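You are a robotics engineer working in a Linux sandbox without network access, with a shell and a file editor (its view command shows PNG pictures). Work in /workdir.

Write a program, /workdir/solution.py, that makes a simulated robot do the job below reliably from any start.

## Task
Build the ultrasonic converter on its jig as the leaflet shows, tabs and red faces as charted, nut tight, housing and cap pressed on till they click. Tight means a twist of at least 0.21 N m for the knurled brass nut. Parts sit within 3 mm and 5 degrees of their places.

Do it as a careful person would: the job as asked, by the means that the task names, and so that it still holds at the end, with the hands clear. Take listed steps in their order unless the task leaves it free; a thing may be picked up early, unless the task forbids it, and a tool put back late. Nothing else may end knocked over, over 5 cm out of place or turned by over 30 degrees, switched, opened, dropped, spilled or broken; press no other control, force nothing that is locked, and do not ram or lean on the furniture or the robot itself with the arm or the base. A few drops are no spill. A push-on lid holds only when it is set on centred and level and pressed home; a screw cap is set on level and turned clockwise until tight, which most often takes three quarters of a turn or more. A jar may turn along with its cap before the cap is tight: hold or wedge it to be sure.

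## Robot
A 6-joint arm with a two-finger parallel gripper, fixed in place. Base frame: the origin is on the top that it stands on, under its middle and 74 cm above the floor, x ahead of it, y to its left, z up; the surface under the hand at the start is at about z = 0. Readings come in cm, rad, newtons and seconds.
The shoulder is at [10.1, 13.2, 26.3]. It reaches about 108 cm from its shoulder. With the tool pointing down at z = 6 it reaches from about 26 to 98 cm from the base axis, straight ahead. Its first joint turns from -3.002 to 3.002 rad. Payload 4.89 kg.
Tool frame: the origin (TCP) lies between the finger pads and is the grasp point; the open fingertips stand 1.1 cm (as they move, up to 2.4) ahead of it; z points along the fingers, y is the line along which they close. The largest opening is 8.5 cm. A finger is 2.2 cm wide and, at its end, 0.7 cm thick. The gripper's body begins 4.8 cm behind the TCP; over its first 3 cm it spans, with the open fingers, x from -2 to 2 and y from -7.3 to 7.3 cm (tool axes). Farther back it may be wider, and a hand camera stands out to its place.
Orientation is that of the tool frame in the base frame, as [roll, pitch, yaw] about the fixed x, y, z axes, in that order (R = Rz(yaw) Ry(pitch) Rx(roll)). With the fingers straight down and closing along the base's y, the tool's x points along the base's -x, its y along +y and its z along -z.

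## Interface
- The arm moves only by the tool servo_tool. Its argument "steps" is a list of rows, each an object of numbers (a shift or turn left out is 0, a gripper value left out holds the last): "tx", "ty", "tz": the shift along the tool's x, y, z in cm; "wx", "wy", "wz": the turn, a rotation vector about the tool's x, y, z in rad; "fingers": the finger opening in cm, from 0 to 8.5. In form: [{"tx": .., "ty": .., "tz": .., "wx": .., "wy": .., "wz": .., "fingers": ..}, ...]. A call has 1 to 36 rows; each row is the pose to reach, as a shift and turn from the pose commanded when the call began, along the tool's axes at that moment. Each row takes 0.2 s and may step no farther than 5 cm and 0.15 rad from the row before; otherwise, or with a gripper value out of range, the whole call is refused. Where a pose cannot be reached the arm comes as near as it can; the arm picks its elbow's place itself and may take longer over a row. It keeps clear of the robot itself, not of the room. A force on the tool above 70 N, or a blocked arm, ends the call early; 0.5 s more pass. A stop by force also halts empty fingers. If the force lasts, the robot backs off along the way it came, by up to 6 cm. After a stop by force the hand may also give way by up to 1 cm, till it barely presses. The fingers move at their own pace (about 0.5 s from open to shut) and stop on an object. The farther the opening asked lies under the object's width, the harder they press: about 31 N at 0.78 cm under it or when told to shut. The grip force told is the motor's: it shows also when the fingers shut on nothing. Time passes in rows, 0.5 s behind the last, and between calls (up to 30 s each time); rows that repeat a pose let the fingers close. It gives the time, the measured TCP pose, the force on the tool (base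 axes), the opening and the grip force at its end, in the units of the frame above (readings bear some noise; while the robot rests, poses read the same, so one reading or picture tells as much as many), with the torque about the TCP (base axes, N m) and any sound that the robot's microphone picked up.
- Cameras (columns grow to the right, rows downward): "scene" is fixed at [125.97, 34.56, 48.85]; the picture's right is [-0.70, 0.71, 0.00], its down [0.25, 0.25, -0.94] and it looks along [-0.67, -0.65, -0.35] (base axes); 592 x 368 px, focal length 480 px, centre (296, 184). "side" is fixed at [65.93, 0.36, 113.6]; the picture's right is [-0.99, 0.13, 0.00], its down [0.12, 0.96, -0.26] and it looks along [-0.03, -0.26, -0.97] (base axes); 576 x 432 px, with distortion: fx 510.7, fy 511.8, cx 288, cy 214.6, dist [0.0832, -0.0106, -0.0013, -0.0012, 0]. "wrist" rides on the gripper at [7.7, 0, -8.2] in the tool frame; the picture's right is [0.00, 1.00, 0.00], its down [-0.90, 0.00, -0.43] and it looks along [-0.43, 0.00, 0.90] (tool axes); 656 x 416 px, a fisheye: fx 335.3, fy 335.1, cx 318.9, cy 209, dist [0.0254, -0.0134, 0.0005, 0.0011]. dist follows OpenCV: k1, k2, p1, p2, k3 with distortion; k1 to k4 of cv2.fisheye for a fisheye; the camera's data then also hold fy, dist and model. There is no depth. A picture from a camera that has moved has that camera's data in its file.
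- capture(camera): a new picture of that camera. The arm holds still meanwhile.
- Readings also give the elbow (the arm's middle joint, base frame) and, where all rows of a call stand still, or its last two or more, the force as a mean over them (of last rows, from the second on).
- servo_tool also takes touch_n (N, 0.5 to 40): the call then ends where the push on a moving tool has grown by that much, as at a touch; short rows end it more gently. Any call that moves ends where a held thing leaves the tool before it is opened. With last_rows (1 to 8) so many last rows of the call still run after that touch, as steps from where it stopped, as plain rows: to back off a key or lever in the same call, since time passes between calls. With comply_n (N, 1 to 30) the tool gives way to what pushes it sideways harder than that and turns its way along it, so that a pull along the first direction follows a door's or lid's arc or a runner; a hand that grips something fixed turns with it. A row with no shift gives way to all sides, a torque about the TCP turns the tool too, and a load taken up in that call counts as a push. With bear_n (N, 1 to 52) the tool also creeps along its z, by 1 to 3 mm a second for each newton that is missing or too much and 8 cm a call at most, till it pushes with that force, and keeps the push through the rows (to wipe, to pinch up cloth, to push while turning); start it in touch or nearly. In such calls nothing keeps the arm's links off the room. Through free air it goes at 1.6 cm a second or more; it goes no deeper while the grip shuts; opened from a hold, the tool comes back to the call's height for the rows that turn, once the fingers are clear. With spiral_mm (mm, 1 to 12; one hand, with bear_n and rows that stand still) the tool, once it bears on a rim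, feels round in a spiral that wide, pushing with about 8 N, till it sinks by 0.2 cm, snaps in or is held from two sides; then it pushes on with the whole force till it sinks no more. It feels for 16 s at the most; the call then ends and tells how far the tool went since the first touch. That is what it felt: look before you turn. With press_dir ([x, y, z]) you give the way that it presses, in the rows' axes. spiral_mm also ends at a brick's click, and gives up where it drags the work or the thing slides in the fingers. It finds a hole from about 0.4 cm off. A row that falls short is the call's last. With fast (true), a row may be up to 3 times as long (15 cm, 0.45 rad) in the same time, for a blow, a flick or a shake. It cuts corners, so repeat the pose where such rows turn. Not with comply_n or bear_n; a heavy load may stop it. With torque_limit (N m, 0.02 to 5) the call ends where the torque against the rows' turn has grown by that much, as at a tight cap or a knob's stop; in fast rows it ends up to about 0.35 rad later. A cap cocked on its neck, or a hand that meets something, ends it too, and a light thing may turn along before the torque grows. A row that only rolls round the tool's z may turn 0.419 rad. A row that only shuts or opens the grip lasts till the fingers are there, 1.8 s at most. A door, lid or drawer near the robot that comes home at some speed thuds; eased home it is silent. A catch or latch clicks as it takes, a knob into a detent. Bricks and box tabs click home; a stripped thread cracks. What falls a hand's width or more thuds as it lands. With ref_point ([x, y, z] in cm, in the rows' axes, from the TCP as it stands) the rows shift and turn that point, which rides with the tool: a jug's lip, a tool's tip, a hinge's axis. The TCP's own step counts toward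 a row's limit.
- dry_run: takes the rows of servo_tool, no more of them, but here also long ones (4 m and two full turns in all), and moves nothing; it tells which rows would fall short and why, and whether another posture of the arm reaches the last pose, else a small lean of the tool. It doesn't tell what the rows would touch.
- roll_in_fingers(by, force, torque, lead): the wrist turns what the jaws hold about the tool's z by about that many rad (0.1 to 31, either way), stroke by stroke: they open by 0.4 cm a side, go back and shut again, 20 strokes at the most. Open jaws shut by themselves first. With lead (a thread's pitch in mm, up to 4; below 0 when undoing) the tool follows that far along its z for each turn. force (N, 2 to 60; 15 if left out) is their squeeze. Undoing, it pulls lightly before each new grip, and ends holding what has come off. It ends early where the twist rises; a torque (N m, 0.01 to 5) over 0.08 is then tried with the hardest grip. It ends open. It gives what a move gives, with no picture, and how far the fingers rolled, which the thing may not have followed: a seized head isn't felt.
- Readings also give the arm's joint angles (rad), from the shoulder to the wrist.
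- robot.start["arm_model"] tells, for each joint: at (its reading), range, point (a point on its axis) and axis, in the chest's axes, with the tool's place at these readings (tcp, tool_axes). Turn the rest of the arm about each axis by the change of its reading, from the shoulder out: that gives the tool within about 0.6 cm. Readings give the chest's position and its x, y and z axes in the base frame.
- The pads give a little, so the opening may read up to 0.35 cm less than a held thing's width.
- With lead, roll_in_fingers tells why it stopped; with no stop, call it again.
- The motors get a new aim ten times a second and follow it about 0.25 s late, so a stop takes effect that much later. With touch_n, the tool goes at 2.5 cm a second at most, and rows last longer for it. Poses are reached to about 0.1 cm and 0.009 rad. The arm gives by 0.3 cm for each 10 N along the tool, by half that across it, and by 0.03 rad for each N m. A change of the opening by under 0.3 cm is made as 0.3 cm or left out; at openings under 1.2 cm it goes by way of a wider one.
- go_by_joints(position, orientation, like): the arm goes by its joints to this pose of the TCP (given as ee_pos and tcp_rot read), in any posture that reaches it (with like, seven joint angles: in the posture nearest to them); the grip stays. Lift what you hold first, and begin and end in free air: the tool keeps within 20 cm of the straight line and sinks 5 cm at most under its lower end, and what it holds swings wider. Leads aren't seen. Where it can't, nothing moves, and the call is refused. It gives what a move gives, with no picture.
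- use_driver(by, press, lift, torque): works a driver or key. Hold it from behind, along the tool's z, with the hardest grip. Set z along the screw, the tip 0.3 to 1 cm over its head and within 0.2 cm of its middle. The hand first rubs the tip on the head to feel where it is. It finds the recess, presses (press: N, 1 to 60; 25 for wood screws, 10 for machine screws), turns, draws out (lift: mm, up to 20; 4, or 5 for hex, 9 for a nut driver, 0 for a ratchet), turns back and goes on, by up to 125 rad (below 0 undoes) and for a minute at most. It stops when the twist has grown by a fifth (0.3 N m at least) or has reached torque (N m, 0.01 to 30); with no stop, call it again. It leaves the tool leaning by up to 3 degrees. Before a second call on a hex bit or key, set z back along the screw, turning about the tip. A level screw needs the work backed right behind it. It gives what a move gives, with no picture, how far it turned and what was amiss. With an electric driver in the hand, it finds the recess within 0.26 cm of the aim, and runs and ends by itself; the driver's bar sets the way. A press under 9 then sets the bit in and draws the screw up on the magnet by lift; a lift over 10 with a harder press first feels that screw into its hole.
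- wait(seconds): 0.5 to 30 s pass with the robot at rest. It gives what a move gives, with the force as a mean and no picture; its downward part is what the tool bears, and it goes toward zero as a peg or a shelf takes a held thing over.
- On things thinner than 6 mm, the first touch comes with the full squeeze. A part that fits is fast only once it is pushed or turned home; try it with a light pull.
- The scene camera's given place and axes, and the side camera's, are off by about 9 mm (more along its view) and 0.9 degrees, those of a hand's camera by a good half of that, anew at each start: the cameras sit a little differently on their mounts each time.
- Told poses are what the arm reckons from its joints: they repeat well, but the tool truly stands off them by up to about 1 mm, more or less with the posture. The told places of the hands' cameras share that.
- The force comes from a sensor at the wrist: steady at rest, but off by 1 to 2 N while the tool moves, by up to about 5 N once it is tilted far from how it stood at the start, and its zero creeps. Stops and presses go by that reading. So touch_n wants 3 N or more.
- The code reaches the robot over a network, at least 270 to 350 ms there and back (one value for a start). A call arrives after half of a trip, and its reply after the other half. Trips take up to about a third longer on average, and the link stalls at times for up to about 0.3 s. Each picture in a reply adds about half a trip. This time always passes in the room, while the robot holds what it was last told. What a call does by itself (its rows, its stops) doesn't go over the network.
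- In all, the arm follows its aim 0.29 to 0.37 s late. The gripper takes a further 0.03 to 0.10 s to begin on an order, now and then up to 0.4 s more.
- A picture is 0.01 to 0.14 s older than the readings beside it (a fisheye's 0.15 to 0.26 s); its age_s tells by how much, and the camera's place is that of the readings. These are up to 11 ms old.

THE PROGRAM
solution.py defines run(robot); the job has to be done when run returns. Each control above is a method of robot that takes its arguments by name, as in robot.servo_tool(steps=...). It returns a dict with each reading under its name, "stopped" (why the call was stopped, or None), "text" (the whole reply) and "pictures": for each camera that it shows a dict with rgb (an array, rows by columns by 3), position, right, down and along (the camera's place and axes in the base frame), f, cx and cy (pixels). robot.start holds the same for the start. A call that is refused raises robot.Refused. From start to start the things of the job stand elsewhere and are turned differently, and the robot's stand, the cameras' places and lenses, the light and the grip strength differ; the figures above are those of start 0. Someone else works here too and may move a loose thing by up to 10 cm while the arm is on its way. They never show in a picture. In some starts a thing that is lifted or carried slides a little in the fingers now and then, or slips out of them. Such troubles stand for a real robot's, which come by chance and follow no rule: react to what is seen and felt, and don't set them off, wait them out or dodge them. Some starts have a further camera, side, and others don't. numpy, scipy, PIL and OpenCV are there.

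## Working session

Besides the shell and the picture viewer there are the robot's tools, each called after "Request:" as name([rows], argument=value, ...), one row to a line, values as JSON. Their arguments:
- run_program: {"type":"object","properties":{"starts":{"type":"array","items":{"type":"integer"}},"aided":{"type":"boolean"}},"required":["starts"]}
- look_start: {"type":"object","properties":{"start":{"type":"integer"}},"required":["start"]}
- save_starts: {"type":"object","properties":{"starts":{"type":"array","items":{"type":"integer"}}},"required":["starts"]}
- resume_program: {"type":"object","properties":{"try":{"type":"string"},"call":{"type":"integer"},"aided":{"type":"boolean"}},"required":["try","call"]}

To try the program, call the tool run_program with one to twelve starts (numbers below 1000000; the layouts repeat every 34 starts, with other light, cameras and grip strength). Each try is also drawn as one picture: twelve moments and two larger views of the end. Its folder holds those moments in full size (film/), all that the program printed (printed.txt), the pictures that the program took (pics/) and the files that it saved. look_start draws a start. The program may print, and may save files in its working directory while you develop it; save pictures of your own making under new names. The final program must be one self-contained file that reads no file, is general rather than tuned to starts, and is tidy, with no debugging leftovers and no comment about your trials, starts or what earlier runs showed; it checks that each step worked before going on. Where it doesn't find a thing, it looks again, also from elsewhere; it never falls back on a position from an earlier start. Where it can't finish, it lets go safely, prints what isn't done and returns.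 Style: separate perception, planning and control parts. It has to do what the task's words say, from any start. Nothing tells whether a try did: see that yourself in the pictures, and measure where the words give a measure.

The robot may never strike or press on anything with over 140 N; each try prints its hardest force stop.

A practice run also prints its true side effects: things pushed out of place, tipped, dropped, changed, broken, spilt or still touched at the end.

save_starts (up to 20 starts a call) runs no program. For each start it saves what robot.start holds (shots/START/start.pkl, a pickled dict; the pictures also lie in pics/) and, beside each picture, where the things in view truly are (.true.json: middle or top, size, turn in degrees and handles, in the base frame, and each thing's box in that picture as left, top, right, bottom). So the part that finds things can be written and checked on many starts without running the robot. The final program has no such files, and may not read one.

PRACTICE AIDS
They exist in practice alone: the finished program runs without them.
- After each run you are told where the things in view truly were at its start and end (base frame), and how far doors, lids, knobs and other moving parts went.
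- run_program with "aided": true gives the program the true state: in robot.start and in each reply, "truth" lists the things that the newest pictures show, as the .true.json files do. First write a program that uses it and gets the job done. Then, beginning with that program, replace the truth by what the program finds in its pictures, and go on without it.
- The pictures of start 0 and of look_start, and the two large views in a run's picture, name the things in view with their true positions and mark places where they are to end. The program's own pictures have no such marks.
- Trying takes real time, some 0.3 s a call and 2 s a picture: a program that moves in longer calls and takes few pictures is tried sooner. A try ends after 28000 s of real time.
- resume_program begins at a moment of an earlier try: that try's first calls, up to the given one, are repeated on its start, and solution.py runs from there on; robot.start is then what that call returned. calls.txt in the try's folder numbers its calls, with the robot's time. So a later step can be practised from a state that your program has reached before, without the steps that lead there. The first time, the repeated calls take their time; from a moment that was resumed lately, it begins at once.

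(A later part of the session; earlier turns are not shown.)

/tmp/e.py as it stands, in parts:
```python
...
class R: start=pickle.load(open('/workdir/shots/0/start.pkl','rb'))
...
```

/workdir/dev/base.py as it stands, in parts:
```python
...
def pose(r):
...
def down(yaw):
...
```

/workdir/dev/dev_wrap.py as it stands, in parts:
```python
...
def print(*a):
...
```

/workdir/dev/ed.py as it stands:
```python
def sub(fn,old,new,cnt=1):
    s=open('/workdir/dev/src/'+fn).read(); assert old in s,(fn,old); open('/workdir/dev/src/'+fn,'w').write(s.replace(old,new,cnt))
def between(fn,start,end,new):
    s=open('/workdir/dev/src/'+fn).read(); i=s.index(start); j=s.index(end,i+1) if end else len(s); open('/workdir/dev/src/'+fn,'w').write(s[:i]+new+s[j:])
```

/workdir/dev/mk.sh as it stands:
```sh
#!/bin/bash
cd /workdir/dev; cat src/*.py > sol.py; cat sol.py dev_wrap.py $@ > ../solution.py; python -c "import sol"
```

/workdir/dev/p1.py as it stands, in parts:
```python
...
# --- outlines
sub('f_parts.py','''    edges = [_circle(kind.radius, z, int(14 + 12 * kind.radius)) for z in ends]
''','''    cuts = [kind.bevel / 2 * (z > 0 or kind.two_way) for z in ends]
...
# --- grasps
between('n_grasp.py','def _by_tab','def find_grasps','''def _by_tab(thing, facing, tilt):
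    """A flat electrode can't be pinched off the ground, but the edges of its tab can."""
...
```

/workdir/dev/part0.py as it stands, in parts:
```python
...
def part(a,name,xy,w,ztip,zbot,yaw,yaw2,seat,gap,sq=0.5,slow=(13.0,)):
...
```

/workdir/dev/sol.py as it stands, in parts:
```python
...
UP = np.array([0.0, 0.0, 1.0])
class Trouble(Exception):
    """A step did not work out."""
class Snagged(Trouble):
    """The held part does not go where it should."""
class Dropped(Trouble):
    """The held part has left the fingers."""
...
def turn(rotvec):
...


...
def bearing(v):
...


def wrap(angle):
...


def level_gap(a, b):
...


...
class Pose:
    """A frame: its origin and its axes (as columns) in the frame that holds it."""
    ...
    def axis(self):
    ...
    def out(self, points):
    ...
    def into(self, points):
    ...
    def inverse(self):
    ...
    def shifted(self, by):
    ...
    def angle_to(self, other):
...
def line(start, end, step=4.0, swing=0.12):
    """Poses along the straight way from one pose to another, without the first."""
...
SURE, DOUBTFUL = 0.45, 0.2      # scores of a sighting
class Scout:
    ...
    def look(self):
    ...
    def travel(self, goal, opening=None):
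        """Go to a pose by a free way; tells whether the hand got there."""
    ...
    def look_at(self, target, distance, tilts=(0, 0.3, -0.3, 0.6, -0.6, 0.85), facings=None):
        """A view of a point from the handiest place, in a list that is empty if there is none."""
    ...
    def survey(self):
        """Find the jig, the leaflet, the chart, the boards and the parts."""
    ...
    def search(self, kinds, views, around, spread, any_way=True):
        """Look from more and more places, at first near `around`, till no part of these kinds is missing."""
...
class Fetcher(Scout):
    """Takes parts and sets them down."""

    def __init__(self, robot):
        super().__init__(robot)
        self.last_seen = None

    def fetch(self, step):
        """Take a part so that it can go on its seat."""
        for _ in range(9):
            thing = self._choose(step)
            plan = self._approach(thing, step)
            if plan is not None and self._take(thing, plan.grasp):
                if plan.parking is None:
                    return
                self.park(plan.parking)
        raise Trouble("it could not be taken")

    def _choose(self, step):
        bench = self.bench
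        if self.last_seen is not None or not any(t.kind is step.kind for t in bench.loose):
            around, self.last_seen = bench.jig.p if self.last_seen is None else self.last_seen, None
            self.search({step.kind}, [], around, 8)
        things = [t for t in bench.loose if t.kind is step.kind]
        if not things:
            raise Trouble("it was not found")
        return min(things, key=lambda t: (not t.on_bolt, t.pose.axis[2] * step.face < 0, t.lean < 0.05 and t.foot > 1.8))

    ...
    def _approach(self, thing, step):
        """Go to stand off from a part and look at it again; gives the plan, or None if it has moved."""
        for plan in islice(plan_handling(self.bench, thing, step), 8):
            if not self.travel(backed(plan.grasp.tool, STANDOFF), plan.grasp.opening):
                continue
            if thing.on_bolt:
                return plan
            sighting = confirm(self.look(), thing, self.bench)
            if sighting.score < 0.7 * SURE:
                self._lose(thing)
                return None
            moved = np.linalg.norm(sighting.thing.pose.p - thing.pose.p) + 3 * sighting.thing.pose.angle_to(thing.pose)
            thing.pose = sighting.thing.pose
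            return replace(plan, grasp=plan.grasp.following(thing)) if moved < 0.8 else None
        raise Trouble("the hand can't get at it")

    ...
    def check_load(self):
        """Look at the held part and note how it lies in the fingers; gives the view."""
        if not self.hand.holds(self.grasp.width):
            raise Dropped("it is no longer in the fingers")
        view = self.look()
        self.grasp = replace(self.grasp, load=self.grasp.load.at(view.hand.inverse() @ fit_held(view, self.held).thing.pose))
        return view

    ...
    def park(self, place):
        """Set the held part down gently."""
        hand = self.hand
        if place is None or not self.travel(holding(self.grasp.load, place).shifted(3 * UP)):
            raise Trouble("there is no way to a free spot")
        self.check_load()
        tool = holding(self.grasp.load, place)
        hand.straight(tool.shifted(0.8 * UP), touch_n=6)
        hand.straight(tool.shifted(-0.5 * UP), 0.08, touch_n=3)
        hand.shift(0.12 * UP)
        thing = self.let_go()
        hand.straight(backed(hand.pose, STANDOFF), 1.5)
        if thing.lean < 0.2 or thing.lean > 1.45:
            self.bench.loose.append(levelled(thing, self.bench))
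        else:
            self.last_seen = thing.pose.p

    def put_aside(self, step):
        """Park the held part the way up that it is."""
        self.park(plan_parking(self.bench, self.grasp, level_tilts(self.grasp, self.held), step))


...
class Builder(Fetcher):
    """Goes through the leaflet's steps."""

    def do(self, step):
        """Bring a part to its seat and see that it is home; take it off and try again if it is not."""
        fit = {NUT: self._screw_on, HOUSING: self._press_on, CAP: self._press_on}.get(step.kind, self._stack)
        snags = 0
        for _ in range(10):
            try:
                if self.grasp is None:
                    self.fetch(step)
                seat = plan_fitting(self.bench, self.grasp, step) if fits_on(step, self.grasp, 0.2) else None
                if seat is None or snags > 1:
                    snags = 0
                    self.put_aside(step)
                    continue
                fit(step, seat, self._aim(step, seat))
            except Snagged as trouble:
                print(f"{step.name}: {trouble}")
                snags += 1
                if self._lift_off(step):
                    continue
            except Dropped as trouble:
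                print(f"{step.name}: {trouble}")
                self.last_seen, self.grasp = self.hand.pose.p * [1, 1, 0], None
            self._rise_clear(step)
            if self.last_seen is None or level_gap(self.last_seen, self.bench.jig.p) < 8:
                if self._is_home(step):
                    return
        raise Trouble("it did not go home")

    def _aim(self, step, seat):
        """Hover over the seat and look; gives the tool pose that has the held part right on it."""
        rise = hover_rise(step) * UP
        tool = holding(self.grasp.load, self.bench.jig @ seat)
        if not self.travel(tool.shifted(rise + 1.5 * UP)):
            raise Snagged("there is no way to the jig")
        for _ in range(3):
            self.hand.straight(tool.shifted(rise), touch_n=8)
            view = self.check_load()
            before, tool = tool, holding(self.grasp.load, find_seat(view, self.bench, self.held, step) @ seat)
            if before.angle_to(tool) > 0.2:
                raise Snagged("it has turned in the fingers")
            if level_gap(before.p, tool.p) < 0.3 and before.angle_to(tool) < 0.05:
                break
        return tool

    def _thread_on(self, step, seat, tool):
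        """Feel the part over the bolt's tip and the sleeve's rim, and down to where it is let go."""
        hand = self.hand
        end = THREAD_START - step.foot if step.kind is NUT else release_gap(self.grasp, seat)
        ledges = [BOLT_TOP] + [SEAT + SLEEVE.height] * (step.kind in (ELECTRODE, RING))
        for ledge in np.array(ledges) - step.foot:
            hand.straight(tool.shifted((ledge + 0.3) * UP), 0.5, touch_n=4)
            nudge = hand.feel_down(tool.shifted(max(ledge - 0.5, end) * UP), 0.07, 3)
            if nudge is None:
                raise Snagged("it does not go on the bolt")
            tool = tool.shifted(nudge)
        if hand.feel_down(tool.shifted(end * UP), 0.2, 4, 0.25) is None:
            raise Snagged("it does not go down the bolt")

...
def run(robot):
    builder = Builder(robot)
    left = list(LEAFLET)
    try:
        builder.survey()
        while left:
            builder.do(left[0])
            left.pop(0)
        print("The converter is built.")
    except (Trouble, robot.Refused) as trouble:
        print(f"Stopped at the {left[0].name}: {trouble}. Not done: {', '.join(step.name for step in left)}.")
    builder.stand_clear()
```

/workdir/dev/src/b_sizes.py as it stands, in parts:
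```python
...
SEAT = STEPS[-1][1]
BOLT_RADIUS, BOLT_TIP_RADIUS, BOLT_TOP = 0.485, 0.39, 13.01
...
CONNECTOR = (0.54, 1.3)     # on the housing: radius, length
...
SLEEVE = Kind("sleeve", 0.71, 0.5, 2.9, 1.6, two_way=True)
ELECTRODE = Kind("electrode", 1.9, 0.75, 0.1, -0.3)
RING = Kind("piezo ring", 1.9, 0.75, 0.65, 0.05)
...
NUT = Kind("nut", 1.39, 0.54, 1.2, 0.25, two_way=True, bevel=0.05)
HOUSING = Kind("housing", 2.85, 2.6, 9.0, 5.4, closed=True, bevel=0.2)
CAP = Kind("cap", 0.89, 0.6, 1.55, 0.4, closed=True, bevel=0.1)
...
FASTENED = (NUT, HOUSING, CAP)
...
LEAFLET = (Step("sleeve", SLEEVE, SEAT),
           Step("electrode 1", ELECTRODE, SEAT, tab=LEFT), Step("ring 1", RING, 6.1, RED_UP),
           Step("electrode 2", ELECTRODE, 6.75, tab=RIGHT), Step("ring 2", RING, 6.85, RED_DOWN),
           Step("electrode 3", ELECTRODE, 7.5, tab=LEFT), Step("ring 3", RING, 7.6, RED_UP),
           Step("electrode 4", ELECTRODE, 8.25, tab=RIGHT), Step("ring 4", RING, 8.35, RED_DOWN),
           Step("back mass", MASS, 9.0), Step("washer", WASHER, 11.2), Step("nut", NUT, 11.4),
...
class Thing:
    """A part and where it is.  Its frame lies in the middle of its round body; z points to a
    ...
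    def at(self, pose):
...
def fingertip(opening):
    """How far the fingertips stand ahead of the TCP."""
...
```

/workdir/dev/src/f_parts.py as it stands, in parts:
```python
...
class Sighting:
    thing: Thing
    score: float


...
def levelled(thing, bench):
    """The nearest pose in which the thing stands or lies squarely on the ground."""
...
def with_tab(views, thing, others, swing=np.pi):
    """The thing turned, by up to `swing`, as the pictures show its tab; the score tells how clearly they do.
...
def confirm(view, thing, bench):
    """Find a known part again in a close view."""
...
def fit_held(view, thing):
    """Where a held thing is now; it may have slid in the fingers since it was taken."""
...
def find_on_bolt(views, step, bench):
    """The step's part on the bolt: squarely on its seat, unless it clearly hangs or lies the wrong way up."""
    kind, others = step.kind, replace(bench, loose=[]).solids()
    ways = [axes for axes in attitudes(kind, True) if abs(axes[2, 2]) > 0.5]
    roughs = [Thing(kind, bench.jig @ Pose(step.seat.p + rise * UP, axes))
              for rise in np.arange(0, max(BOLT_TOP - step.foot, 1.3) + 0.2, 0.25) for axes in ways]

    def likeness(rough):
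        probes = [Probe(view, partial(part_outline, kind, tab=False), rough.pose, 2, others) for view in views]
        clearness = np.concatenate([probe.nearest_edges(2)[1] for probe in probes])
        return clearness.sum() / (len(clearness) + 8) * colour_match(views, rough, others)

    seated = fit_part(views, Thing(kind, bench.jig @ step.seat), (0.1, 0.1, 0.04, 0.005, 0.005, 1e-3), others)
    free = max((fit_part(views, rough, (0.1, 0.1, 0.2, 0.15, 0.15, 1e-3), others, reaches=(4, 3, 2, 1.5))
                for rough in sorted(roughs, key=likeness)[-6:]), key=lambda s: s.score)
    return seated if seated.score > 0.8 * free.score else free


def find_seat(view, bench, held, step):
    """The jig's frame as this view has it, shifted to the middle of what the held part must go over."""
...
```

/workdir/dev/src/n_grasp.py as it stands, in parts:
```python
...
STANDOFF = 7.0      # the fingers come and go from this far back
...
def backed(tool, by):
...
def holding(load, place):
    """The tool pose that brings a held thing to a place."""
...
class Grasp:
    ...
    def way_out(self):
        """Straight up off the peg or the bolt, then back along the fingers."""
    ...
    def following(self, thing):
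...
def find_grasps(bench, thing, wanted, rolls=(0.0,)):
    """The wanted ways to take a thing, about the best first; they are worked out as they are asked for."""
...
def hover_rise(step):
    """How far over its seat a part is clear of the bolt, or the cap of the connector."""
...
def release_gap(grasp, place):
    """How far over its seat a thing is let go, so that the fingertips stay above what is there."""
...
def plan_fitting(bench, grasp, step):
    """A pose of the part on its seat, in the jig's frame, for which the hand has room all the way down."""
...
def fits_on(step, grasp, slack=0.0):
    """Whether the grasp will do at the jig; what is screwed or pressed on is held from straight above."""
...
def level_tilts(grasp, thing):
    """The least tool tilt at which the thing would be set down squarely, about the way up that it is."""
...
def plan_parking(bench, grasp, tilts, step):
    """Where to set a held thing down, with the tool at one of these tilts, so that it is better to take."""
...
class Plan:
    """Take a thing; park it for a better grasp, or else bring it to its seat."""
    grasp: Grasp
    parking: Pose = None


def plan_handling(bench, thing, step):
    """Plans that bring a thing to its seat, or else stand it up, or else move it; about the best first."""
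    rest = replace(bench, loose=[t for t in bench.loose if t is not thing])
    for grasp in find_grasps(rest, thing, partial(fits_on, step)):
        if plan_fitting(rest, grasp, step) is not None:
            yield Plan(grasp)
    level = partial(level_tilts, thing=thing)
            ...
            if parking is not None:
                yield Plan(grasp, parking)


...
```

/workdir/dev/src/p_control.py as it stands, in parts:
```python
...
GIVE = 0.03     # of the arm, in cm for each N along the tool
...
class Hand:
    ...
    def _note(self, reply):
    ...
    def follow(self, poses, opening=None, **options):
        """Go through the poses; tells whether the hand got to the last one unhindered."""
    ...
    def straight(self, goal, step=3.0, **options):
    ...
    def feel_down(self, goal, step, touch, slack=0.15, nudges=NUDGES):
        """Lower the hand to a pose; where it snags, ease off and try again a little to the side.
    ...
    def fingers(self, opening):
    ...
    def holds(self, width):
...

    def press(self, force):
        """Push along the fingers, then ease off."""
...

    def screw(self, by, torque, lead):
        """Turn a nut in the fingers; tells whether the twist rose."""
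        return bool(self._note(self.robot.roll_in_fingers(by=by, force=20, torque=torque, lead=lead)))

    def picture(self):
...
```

```bash
cd /workdir/dev; cat > src/s_job.py <<'EOF'
# ----------------------------------------------------------------------------
# The job: fetching parts
# ----------------------------------------------------------------------------

class Fetcher(Scout):
    """Takes parts and sets them down."""

    def __init__(self, robot):
        super().__init__(robot)
        self.last_seen = None

    def fetch(self, step):
        """Take a part so that it can go on its seat."""
        doubts = 0
        for _ in range(12):
            things = self._stock(step)
            plan = next((p for thing in things for p in islice(plan_handling(self.bench, thing, step), 8)
                         if self.travel(backed(p.grasp.tool, STANDOFF), p.grasp.opening)), None)
            if plan is None:
                doubts += 1
                if doubts > 2 or things[0].on_bolt:
                    raise Trouble("the hand can't get at it")
                self._lose(things[0])
            elif self._is_there(plan.thing) and self._take(plan.thing, plan.grasp.following(plan.thing)):
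                if plan.parking is None:
                    return
                self.park(plan.parking)
        raise Trouble("it could not be taken")

    def _stock(self, step):
        """The loose parts that will do for a step, the handiest first; missing ones are looked for."""
        bench = self.bench
        if self.last_seen is not None or not any(t.kind is step.kind for t in bench.loose):
            around, self.last_seen = bench.jig.p if self.last_seen is None else self.last_seen, None
            self.search({step.kind}, [], around, 8)
        things = [t for t in bench.loose if t.kind is step.kind]
        if not things:
            raise Trouble("it was not found")
        things.sort(key=lambda t: (t.pose.axis[2] * step.face < 0, t.lean))
        return [t for t in things if t.on_bolt] or things

    def _lose(self, thing):
        self.bench.loose.remove(thing)
        self.last_seen = thing.pose.p

    def _is_there(self, thing):
        """Look at a part again from where the hand stands off; tells whether it is about where it was."""
        if thing.on_bolt:
            return True
        sighting = confirm(self.look(), thing, self.bench)
        if sighting.score < 0.7 * SURE:
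            self._lose(thing)
            return False
        before, thing.pose = thing.pose, sighting.thing.pose
        return np.linalg.norm(thing.pose.p - before.p) + 3 * thing.pose.angle_to(before) < 0.8

    def reach_in(self, tool):
        """Bring the open fingers round a part; tells whether they got there."""
        hand = self.hand
        if hand.straight(backed(tool, 2.5), touch_n=8) and not hand.straight(tool, 0.3, touch_n=5):
            hand.shift(0.2 * UP)
        return np.linalg.norm(hand.pose.p - tool.p) < 0.4

    def _take(self, thing, grasp):
        hand = self.hand
        if self.reach_in(grasp.tool):
            hand.fingers(grasp.width - (0.9 if thing.kind is HOUSING else 0.5))
        if not hand.holds(grasp.width):
            hand.fingers(grasp.opening)
            hand.straight(backed(grasp.tool, STANDOFF))
            self._lose(thing)
            if thing.on_bolt:
                raise Dropped("it could not be gripped")
            return False
        self.bench.loose.remove(thing)
        load = hand.pose.inverse() @ thing.pose
        shift = (grasp.load.pose.p - load.p) * [0, 1, 0]
        self.grasp = replace(grasp, load=thing.at(load.shifted(shift)))
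        self.look()
        hand.follow(line(hand.pose, grasp.way_out[0], 0.5) + line(*grasp.way_out, 2))
        return True

    def check_load(self):
        """Look at the held part and note how it lies in the fingers; gives the view."""
        if not self.hand.holds(self.grasp.width):
            raise Dropped("it is no longer in the fingers")
        view = self.look()
        self.grasp = replace(self.grasp, load=self.grasp.load.at(view.hand.inverse() @ fit_held(view, self.held).thing.pose))
        return view

    @property
    def held(self):
        return self.grasp.load.at(self.hand.pose @ self.grasp.load.pose)

    def let_go(self):
        self.hand.fingers(self.grasp.opening)
        thing, self.grasp = self.held, None
        return thing

    def note_drop(self):
        """Open the fingers, in case the part still hangs in them, and draw back from where it fell."""
        hand = self.hand
        if self.grasp is not None:
            self.last_seen = self.let_go().pose.p * [1, 1, 0]
        if hand.pose.p[2] < 9:
            hand.straight(backed(hand.pose, 5), touch_n=8)

    def park(self, place):
        """Set the held part down gently."""
        hand = self.hand
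        if place is None or not self.travel(holding(self.grasp.load, place).shifted(3 * UP)):
            raise Trouble("there is no way to a free spot")
        self.check_load()
        tool = holding(self.grasp.load, place)
        hand.straight(tool.shifted(0.8 * UP), touch_n=6)
        thing = self.lower(tool.p[2] - 0.5, 0.08)
        if thing.lean < 0.2 or thing.lean > 1.45:
            self.bench.loose.append(levelled(thing, self.bench))
        else:
            self.last_seen = thing.pose.p

    def lower(self, height, step):
        """Lower the held part till it touches, let go and draw back; gives the part."""
        hand = self.hand
        hand.shift((height - hand.pose.p[2]) * UP, step, touch_n=3)
        hand.shift(0.12 * UP)
        thing = self.let_go()
        hand.straight(backed(hand.pose, STANDOFF), 1.5)
        return thing

    def put_aside(self, step):
        """Park the held part the way up that it is."""
        self.park(plan_parking(self.bench, self.grasp, level_tilts(self.grasp, self.held), step))


# ----------------------------------------------------------------------------
# The job: building
# ----------------------------------------------------------------------------

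PITCH = 0.15            # of the bolt's thread
THREAD_START = 12.4     # the nut's foot, set on the bolt but not yet turned
TIGHT = 0.33            # N m
TAB_SLACK = np.radians(3.2)
PUSHES = {HOUSING: (20, 30, 42), CAP: (14, 20, 28)}


class Builder(Fetcher):
    """Goes through the leaflet's steps."""

    def do(self, step):
        """Bring a part to its seat and see that it is home; take it off and try again if it is not."""
        for _ in range(8):
            try:
                fastened = self._bring(step)
            except Dropped as trouble:
                print(f"{step.name}: {trouble}")
                self.note_drop()
                fastened = False
            if self.last_seen is not None and level_gap(self.last_seen, self.bench.jig.p) > 8:
                continue
            thing, home = self._inspect(step, fastened)
            if step.kind in FASTENED and not home and thing is not None and sits_square(thing, step):
                thing, home = self._inspect(step, self._fasten(step, thing))
            self.last_seen = self.bench.jig.p if thing is None else None
            if home:
                self.bench.built.append(Thing(step.kind, self.bench.jig @ step.seat))
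                return
            self.bench.loose += [] if thing is None else [thing]
        raise Trouble("it did not go home")

    def _bring(self, step):
        """Fetch a part and set it on; tells whether it clicked or got tight."""
        fit = {NUT: self._screw_on, HOUSING: self._press_on, CAP: self._press_on}.get(step.kind, self._stack)
        for _ in range(3):
            self.fetch(step)
            for _ in range(2):
                seat = plan_fitting(self.bench, self.grasp, step) if fits_on(step, self.grasp, 0.2) else None
                try:
                    if seat is not None:
                        return fit(step, seat, self._aim(step, seat))
                except Snagged as trouble:
                    print(f"{step.name}: {trouble}")
                    self.hand.shift(max(0.0, step.foot + hover_rise(step) - self.held.foot) * UP, 0.4, touch_n=14)
                    self.check_load()
            self.put_aside(step)
        raise Trouble("it could not be set on")

    def _aim(self, step, seat):
        """Hover over the seat and look; gives the tool pose that has the held part right on it."""
        rise = hover_rise(step) * UP
        tool = holding(self.grasp.load, self.bench.jig @ seat)
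        if not self.travel(tool.shifted(rise + 1.5 * UP)):
            raise Snagged("there is no way to the jig")
        for _ in range(3):
            self.hand.straight(tool.shifted(rise), touch_n=8)
            view = self.check_load()
            before, tool = tool, holding(self.grasp.load, find_seat(view, self.bench, self.held, step) @ seat)
            if before.angle_to(tool) > 0.2:
                raise Snagged("it has turned in the fingers")
            if level_gap(before.p, tool.p) < 0.3 and before.angle_to(tool) < 0.05:
                break
        return tool

    def _thread_on(self, step, seat, tool):
        """Feel the part over the bolt's tip and the sleeve's rim, and down to where it is let go."""
        hand = self.hand
        end = THREAD_START - step.foot if step.kind is NUT else release_gap(self.grasp, seat)
        ledges = [BOLT_TOP] + [SEAT + SLEEVE.height] * (step.kind in (ELECTRODE, RING))
        for ledge in np.array(ledges) - step.foot:
            hand.straight(tool.shifted((ledge + 0.3) * UP), 0.5, touch_n=4)
            nudge = hand.feel_down(tool.shifted(max(ledge - 0.5, end) * UP), 0.07, 3.5)
            if nudge is None:
                raise Snagged("it does not go on the bolt")
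            tool = tool.shifted(nudge)
        if hand.feel_down(tool.shifted(end * UP), 0.2, 9, 0.25) is None:
            raise Snagged("it does not go down the bolt")

    def _stack(self, step, seat, tool):
        self._thread_on(step, seat, tool)
        self.look()
        self.let_go()
        return False

    def _screw_on(self, step, seat, tool):
        self._thread_on(step, seat, tool)
        self.let_go()
        return self._tighten(tool)

    def _tighten(self, tool):
        """Turn the nut down, keeping over the bolt; `tool` is the hand's pose once the nut is down."""
        hand = self.hand
        for _ in range(6):
            if hand.screw(4 * np.pi, TIGHT, 10 * PITCH):
                return True
            swing = bearing(hand.pose.R[:, 0]) - bearing(tool.R[:, 0])
            hand.straight(Pose(tool.p + max(hand.pose.p[2] - tool.p[2], -0.1) * UP, turn(swing * UP) @ tool.R))
        return False

    def _press_on(self, step, seat, tool):
        hand, clicks = self.hand, self.hand.clicks
        start, pace = (0.3, 0.25) if step.kind is HOUSING else (1.0, 0.07)
        hand.straight(tool.shifted((hover_rise(step) - 0.6) * UP), 0.5, touch_n=6)
        if hand.feel_down(tool.shifted(start * UP), pace, 5) is None:
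            raise Snagged("it does not go on")
        clicked = hand.clicks > clicks or hand.press_home(PUSHES[step.kind])
        self.let_go()
        return clicked

    def _fasten(self, step, thing):
        """Tighten a nut that already sits on the bolt, or press housing or cap home with the fingertips."""
        hand, thing = self.hand, thing.at(self.bench.jig @ step.seat.shifted((thing.foot - step.foot) * UP))
        for grasp in islice(find_grasps(self.bench, thing, partial(fits_on, step)), 4):
            if step.kind is NUT:
                if self.travel(backed(grasp.tool, STANDOFF), grasp.opening) and self.reach_in(grasp.tool):
                    return self._tighten(grasp.tool.shifted((step.foot - thing.foot) * UP))
                continue
            top = thing.pose.out((step.kind.height / 2 + CONNECTOR[1] * (step.kind is HOUSING)) * UP)
            tool = Pose(top + fingertip(0) * UP, grasp.tool.R)
            if self.travel(tool.shifted(3 * UP)):
                hand.fingers(0)
                hand.straight(tool.shifted(-0.5 * UP), 0.15, touch_n=4)
                return hand.press_home(PUSHES[step.kind])
        return False

    def _inspect(self, step, fastened):
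        """Look at the stack from up to three sides; gives the part if it is on the bolt, and whether it is home."""
        hand, bench = self.hand, self.bench
        hand.shift(max(step.foot + hover_rise(step) + 3.5 - hand.pose.p[2], 1.0) * UP, 1.5)
        seat, views = bench.jig @ step.seat, [self.look()]
        for swing in (0.0, 2.1, -2.1):
            side = (bearing(hand.pose.R[:, 0]) if step.tab is None else seat.yaw) + swing
            views += self.look_at(seat.p, 20 + step.kind.height / 2, (-0.3, -0.15, 0.0), side + np.array([0, 0.5, -0.5]))
            sighting = find_on_bolt(views, step, bench)
            thing = sighting.thing if sighting.score > 0.75 * SURE else None
            print(step.name, "%.2f" % sighting.score, seat.into(sighting.thing.pose.p), np.degrees([sighting.thing.lean, wrap(sighting.thing.pose.yaw - seat.yaw)]))
            if thing is not None and is_seated(thing, step, seat, fastened):
                return thing, True
        return thing, False

    def give_up(self, step):
        """Set down what is in the fingers, on a free spot if there is a way to one."""
        try:
            if self.grasp is not None:
                self.put_aside(step)
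        except Dropped:
            self.note_drop()
        except Trouble:
            self.lower(0.0, 0.3)

    def stand_clear(self):
        self.hand.straight(backed(self.hand.pose, 6), touch_n=8)


def sits_square(thing, step):
    """Whether a part stands level and the right way up, low enough to be fastened from there."""
    return (thing.lean < 0.08 and (step.kind.two_way or thing.pose.axis[2] * step.face > 0)
            and -0.5 < thing.foot - step.foot < 1.4)


def is_seated(thing, step, seat, fastened):
    """Whether a part on the bolt is as the leaflet and the chart have it."""
    if step.kind in FASTENED:
        return fastened and sits_square(thing, step) and thing.foot - step.foot < 0.4
    return (sits_square(thing, step) and thing.foot - step.foot < 0.25
            and (step.tab is None or abs(wrap(thing.pose.yaw - seat.yaw)) < TAB_SLACK))


def run(robot):
    builder = Builder(robot)
    left = list(LEAFLET)
    try:
        builder.survey()
        while left:
            builder.do(left[0])
            left.pop(0)
        print("The converter is built.")
    except (Trouble, robot.Refused) as trouble:
        print(f"Stopped at the {left[0].name}: {trouble}. Not done: {', '.join(step.name for step in left)}.")
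        builder.give_up(left[0])
    builder.stand_clear()
EOF
cat > p2.py <<'EOF'
from ed import *
sub('n_grasp.py','''    grasp: Grasp
    parking: Pose = None''','''    thing: Thing
    grasp: Grasp
    parking: Pose = None''')
sub('n_grasp.py','yield Plan(grasp)','yield Plan(thing, grasp)')
sub('n_grasp.py','yield Plan(grasp, parking)','yield Plan(thing, grasp, parking)')
between('p_control.py','    def press(self','    def screw','''    def press_home(self, forces):
        """Push along the fingers, harder each time, till something clicks; tells whether it did."""
        clicks = self.clicks
        for force in forces:
            self._note(self.robot.servo_tool(steps=[{"tz": 0.0}] * 12, bear_n=force))
            self._note(self.robot.servo_tool(steps=[{"tz": -GIVE * abs(self.reply["contact_force"][2])}] * 2))
            if self.clicks > clicks:
                return True
        return False

''')
sub('p_control.py','''        """Turn a nut in the fingers; tells whether the twist rose."""
        return bool(self._note(self.robot.roll_in_fingers(by=by, force=20, torque=torque, lead=lead)))
''','''        """Turn a nut in the fingers; tells whether the twist rose to the torque."""
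        stopped = self._note(self.robot.roll_in_fingers(by=by, force=20, torque=torque, lead=lead))
        return "twist" in (stopped or "")
''')
sub('f_parts.py','''    return seated if seated.score > 0.8 * free.score else free
''','''    body = seated if seated.score > 0.8 * free.score else free
    tab = with_tab(views, body.thing, others)
    return Sighting(tab.thing, min(body.score, tab.score))
''')
EOF
python p2.py; ./mk.sh; python - <<'EOF'
import sys; sys.path.insert(0,'/workdir/dev')
from lib import *
from collections import Counter
C=Counter(); H=Counter()
import re
for s in range(1,13):
    L=load('016_start%d'%s)
    for n,k,d,t in L:
        if d.get('stopped'): C[(n,re.sub(r'[\d.]+','#',d['stopped'])[:150])]+=1
        if d.get('heard'): H[(t.split(':')[0],t.split('/')[-1],str(d['heard']))]+=1
for x in C.items(): print(x)
for x in H.items(): print(x)
EOF
```

```text
(('servo_tool', "stopped in row #: the force on the tool changed by as much as was asked; the commanded pose now lies on the row's line, as far along as the tool got"), 121)
(('roll_in_fingers', 'the twist at the wrist rose to the torque asked for'), 8)
(('servo_tool', 'stopped in row #: the held thing left the tool; the commanded pose is now the measured one'), 4)
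(('housing', 'press', 'snap'), 31)
(('housing', '_take', 'pop'), 25)
(('cap', 'press', 'snap'), 4)
(('back mass', 'travel', 'thud'), 1)
```

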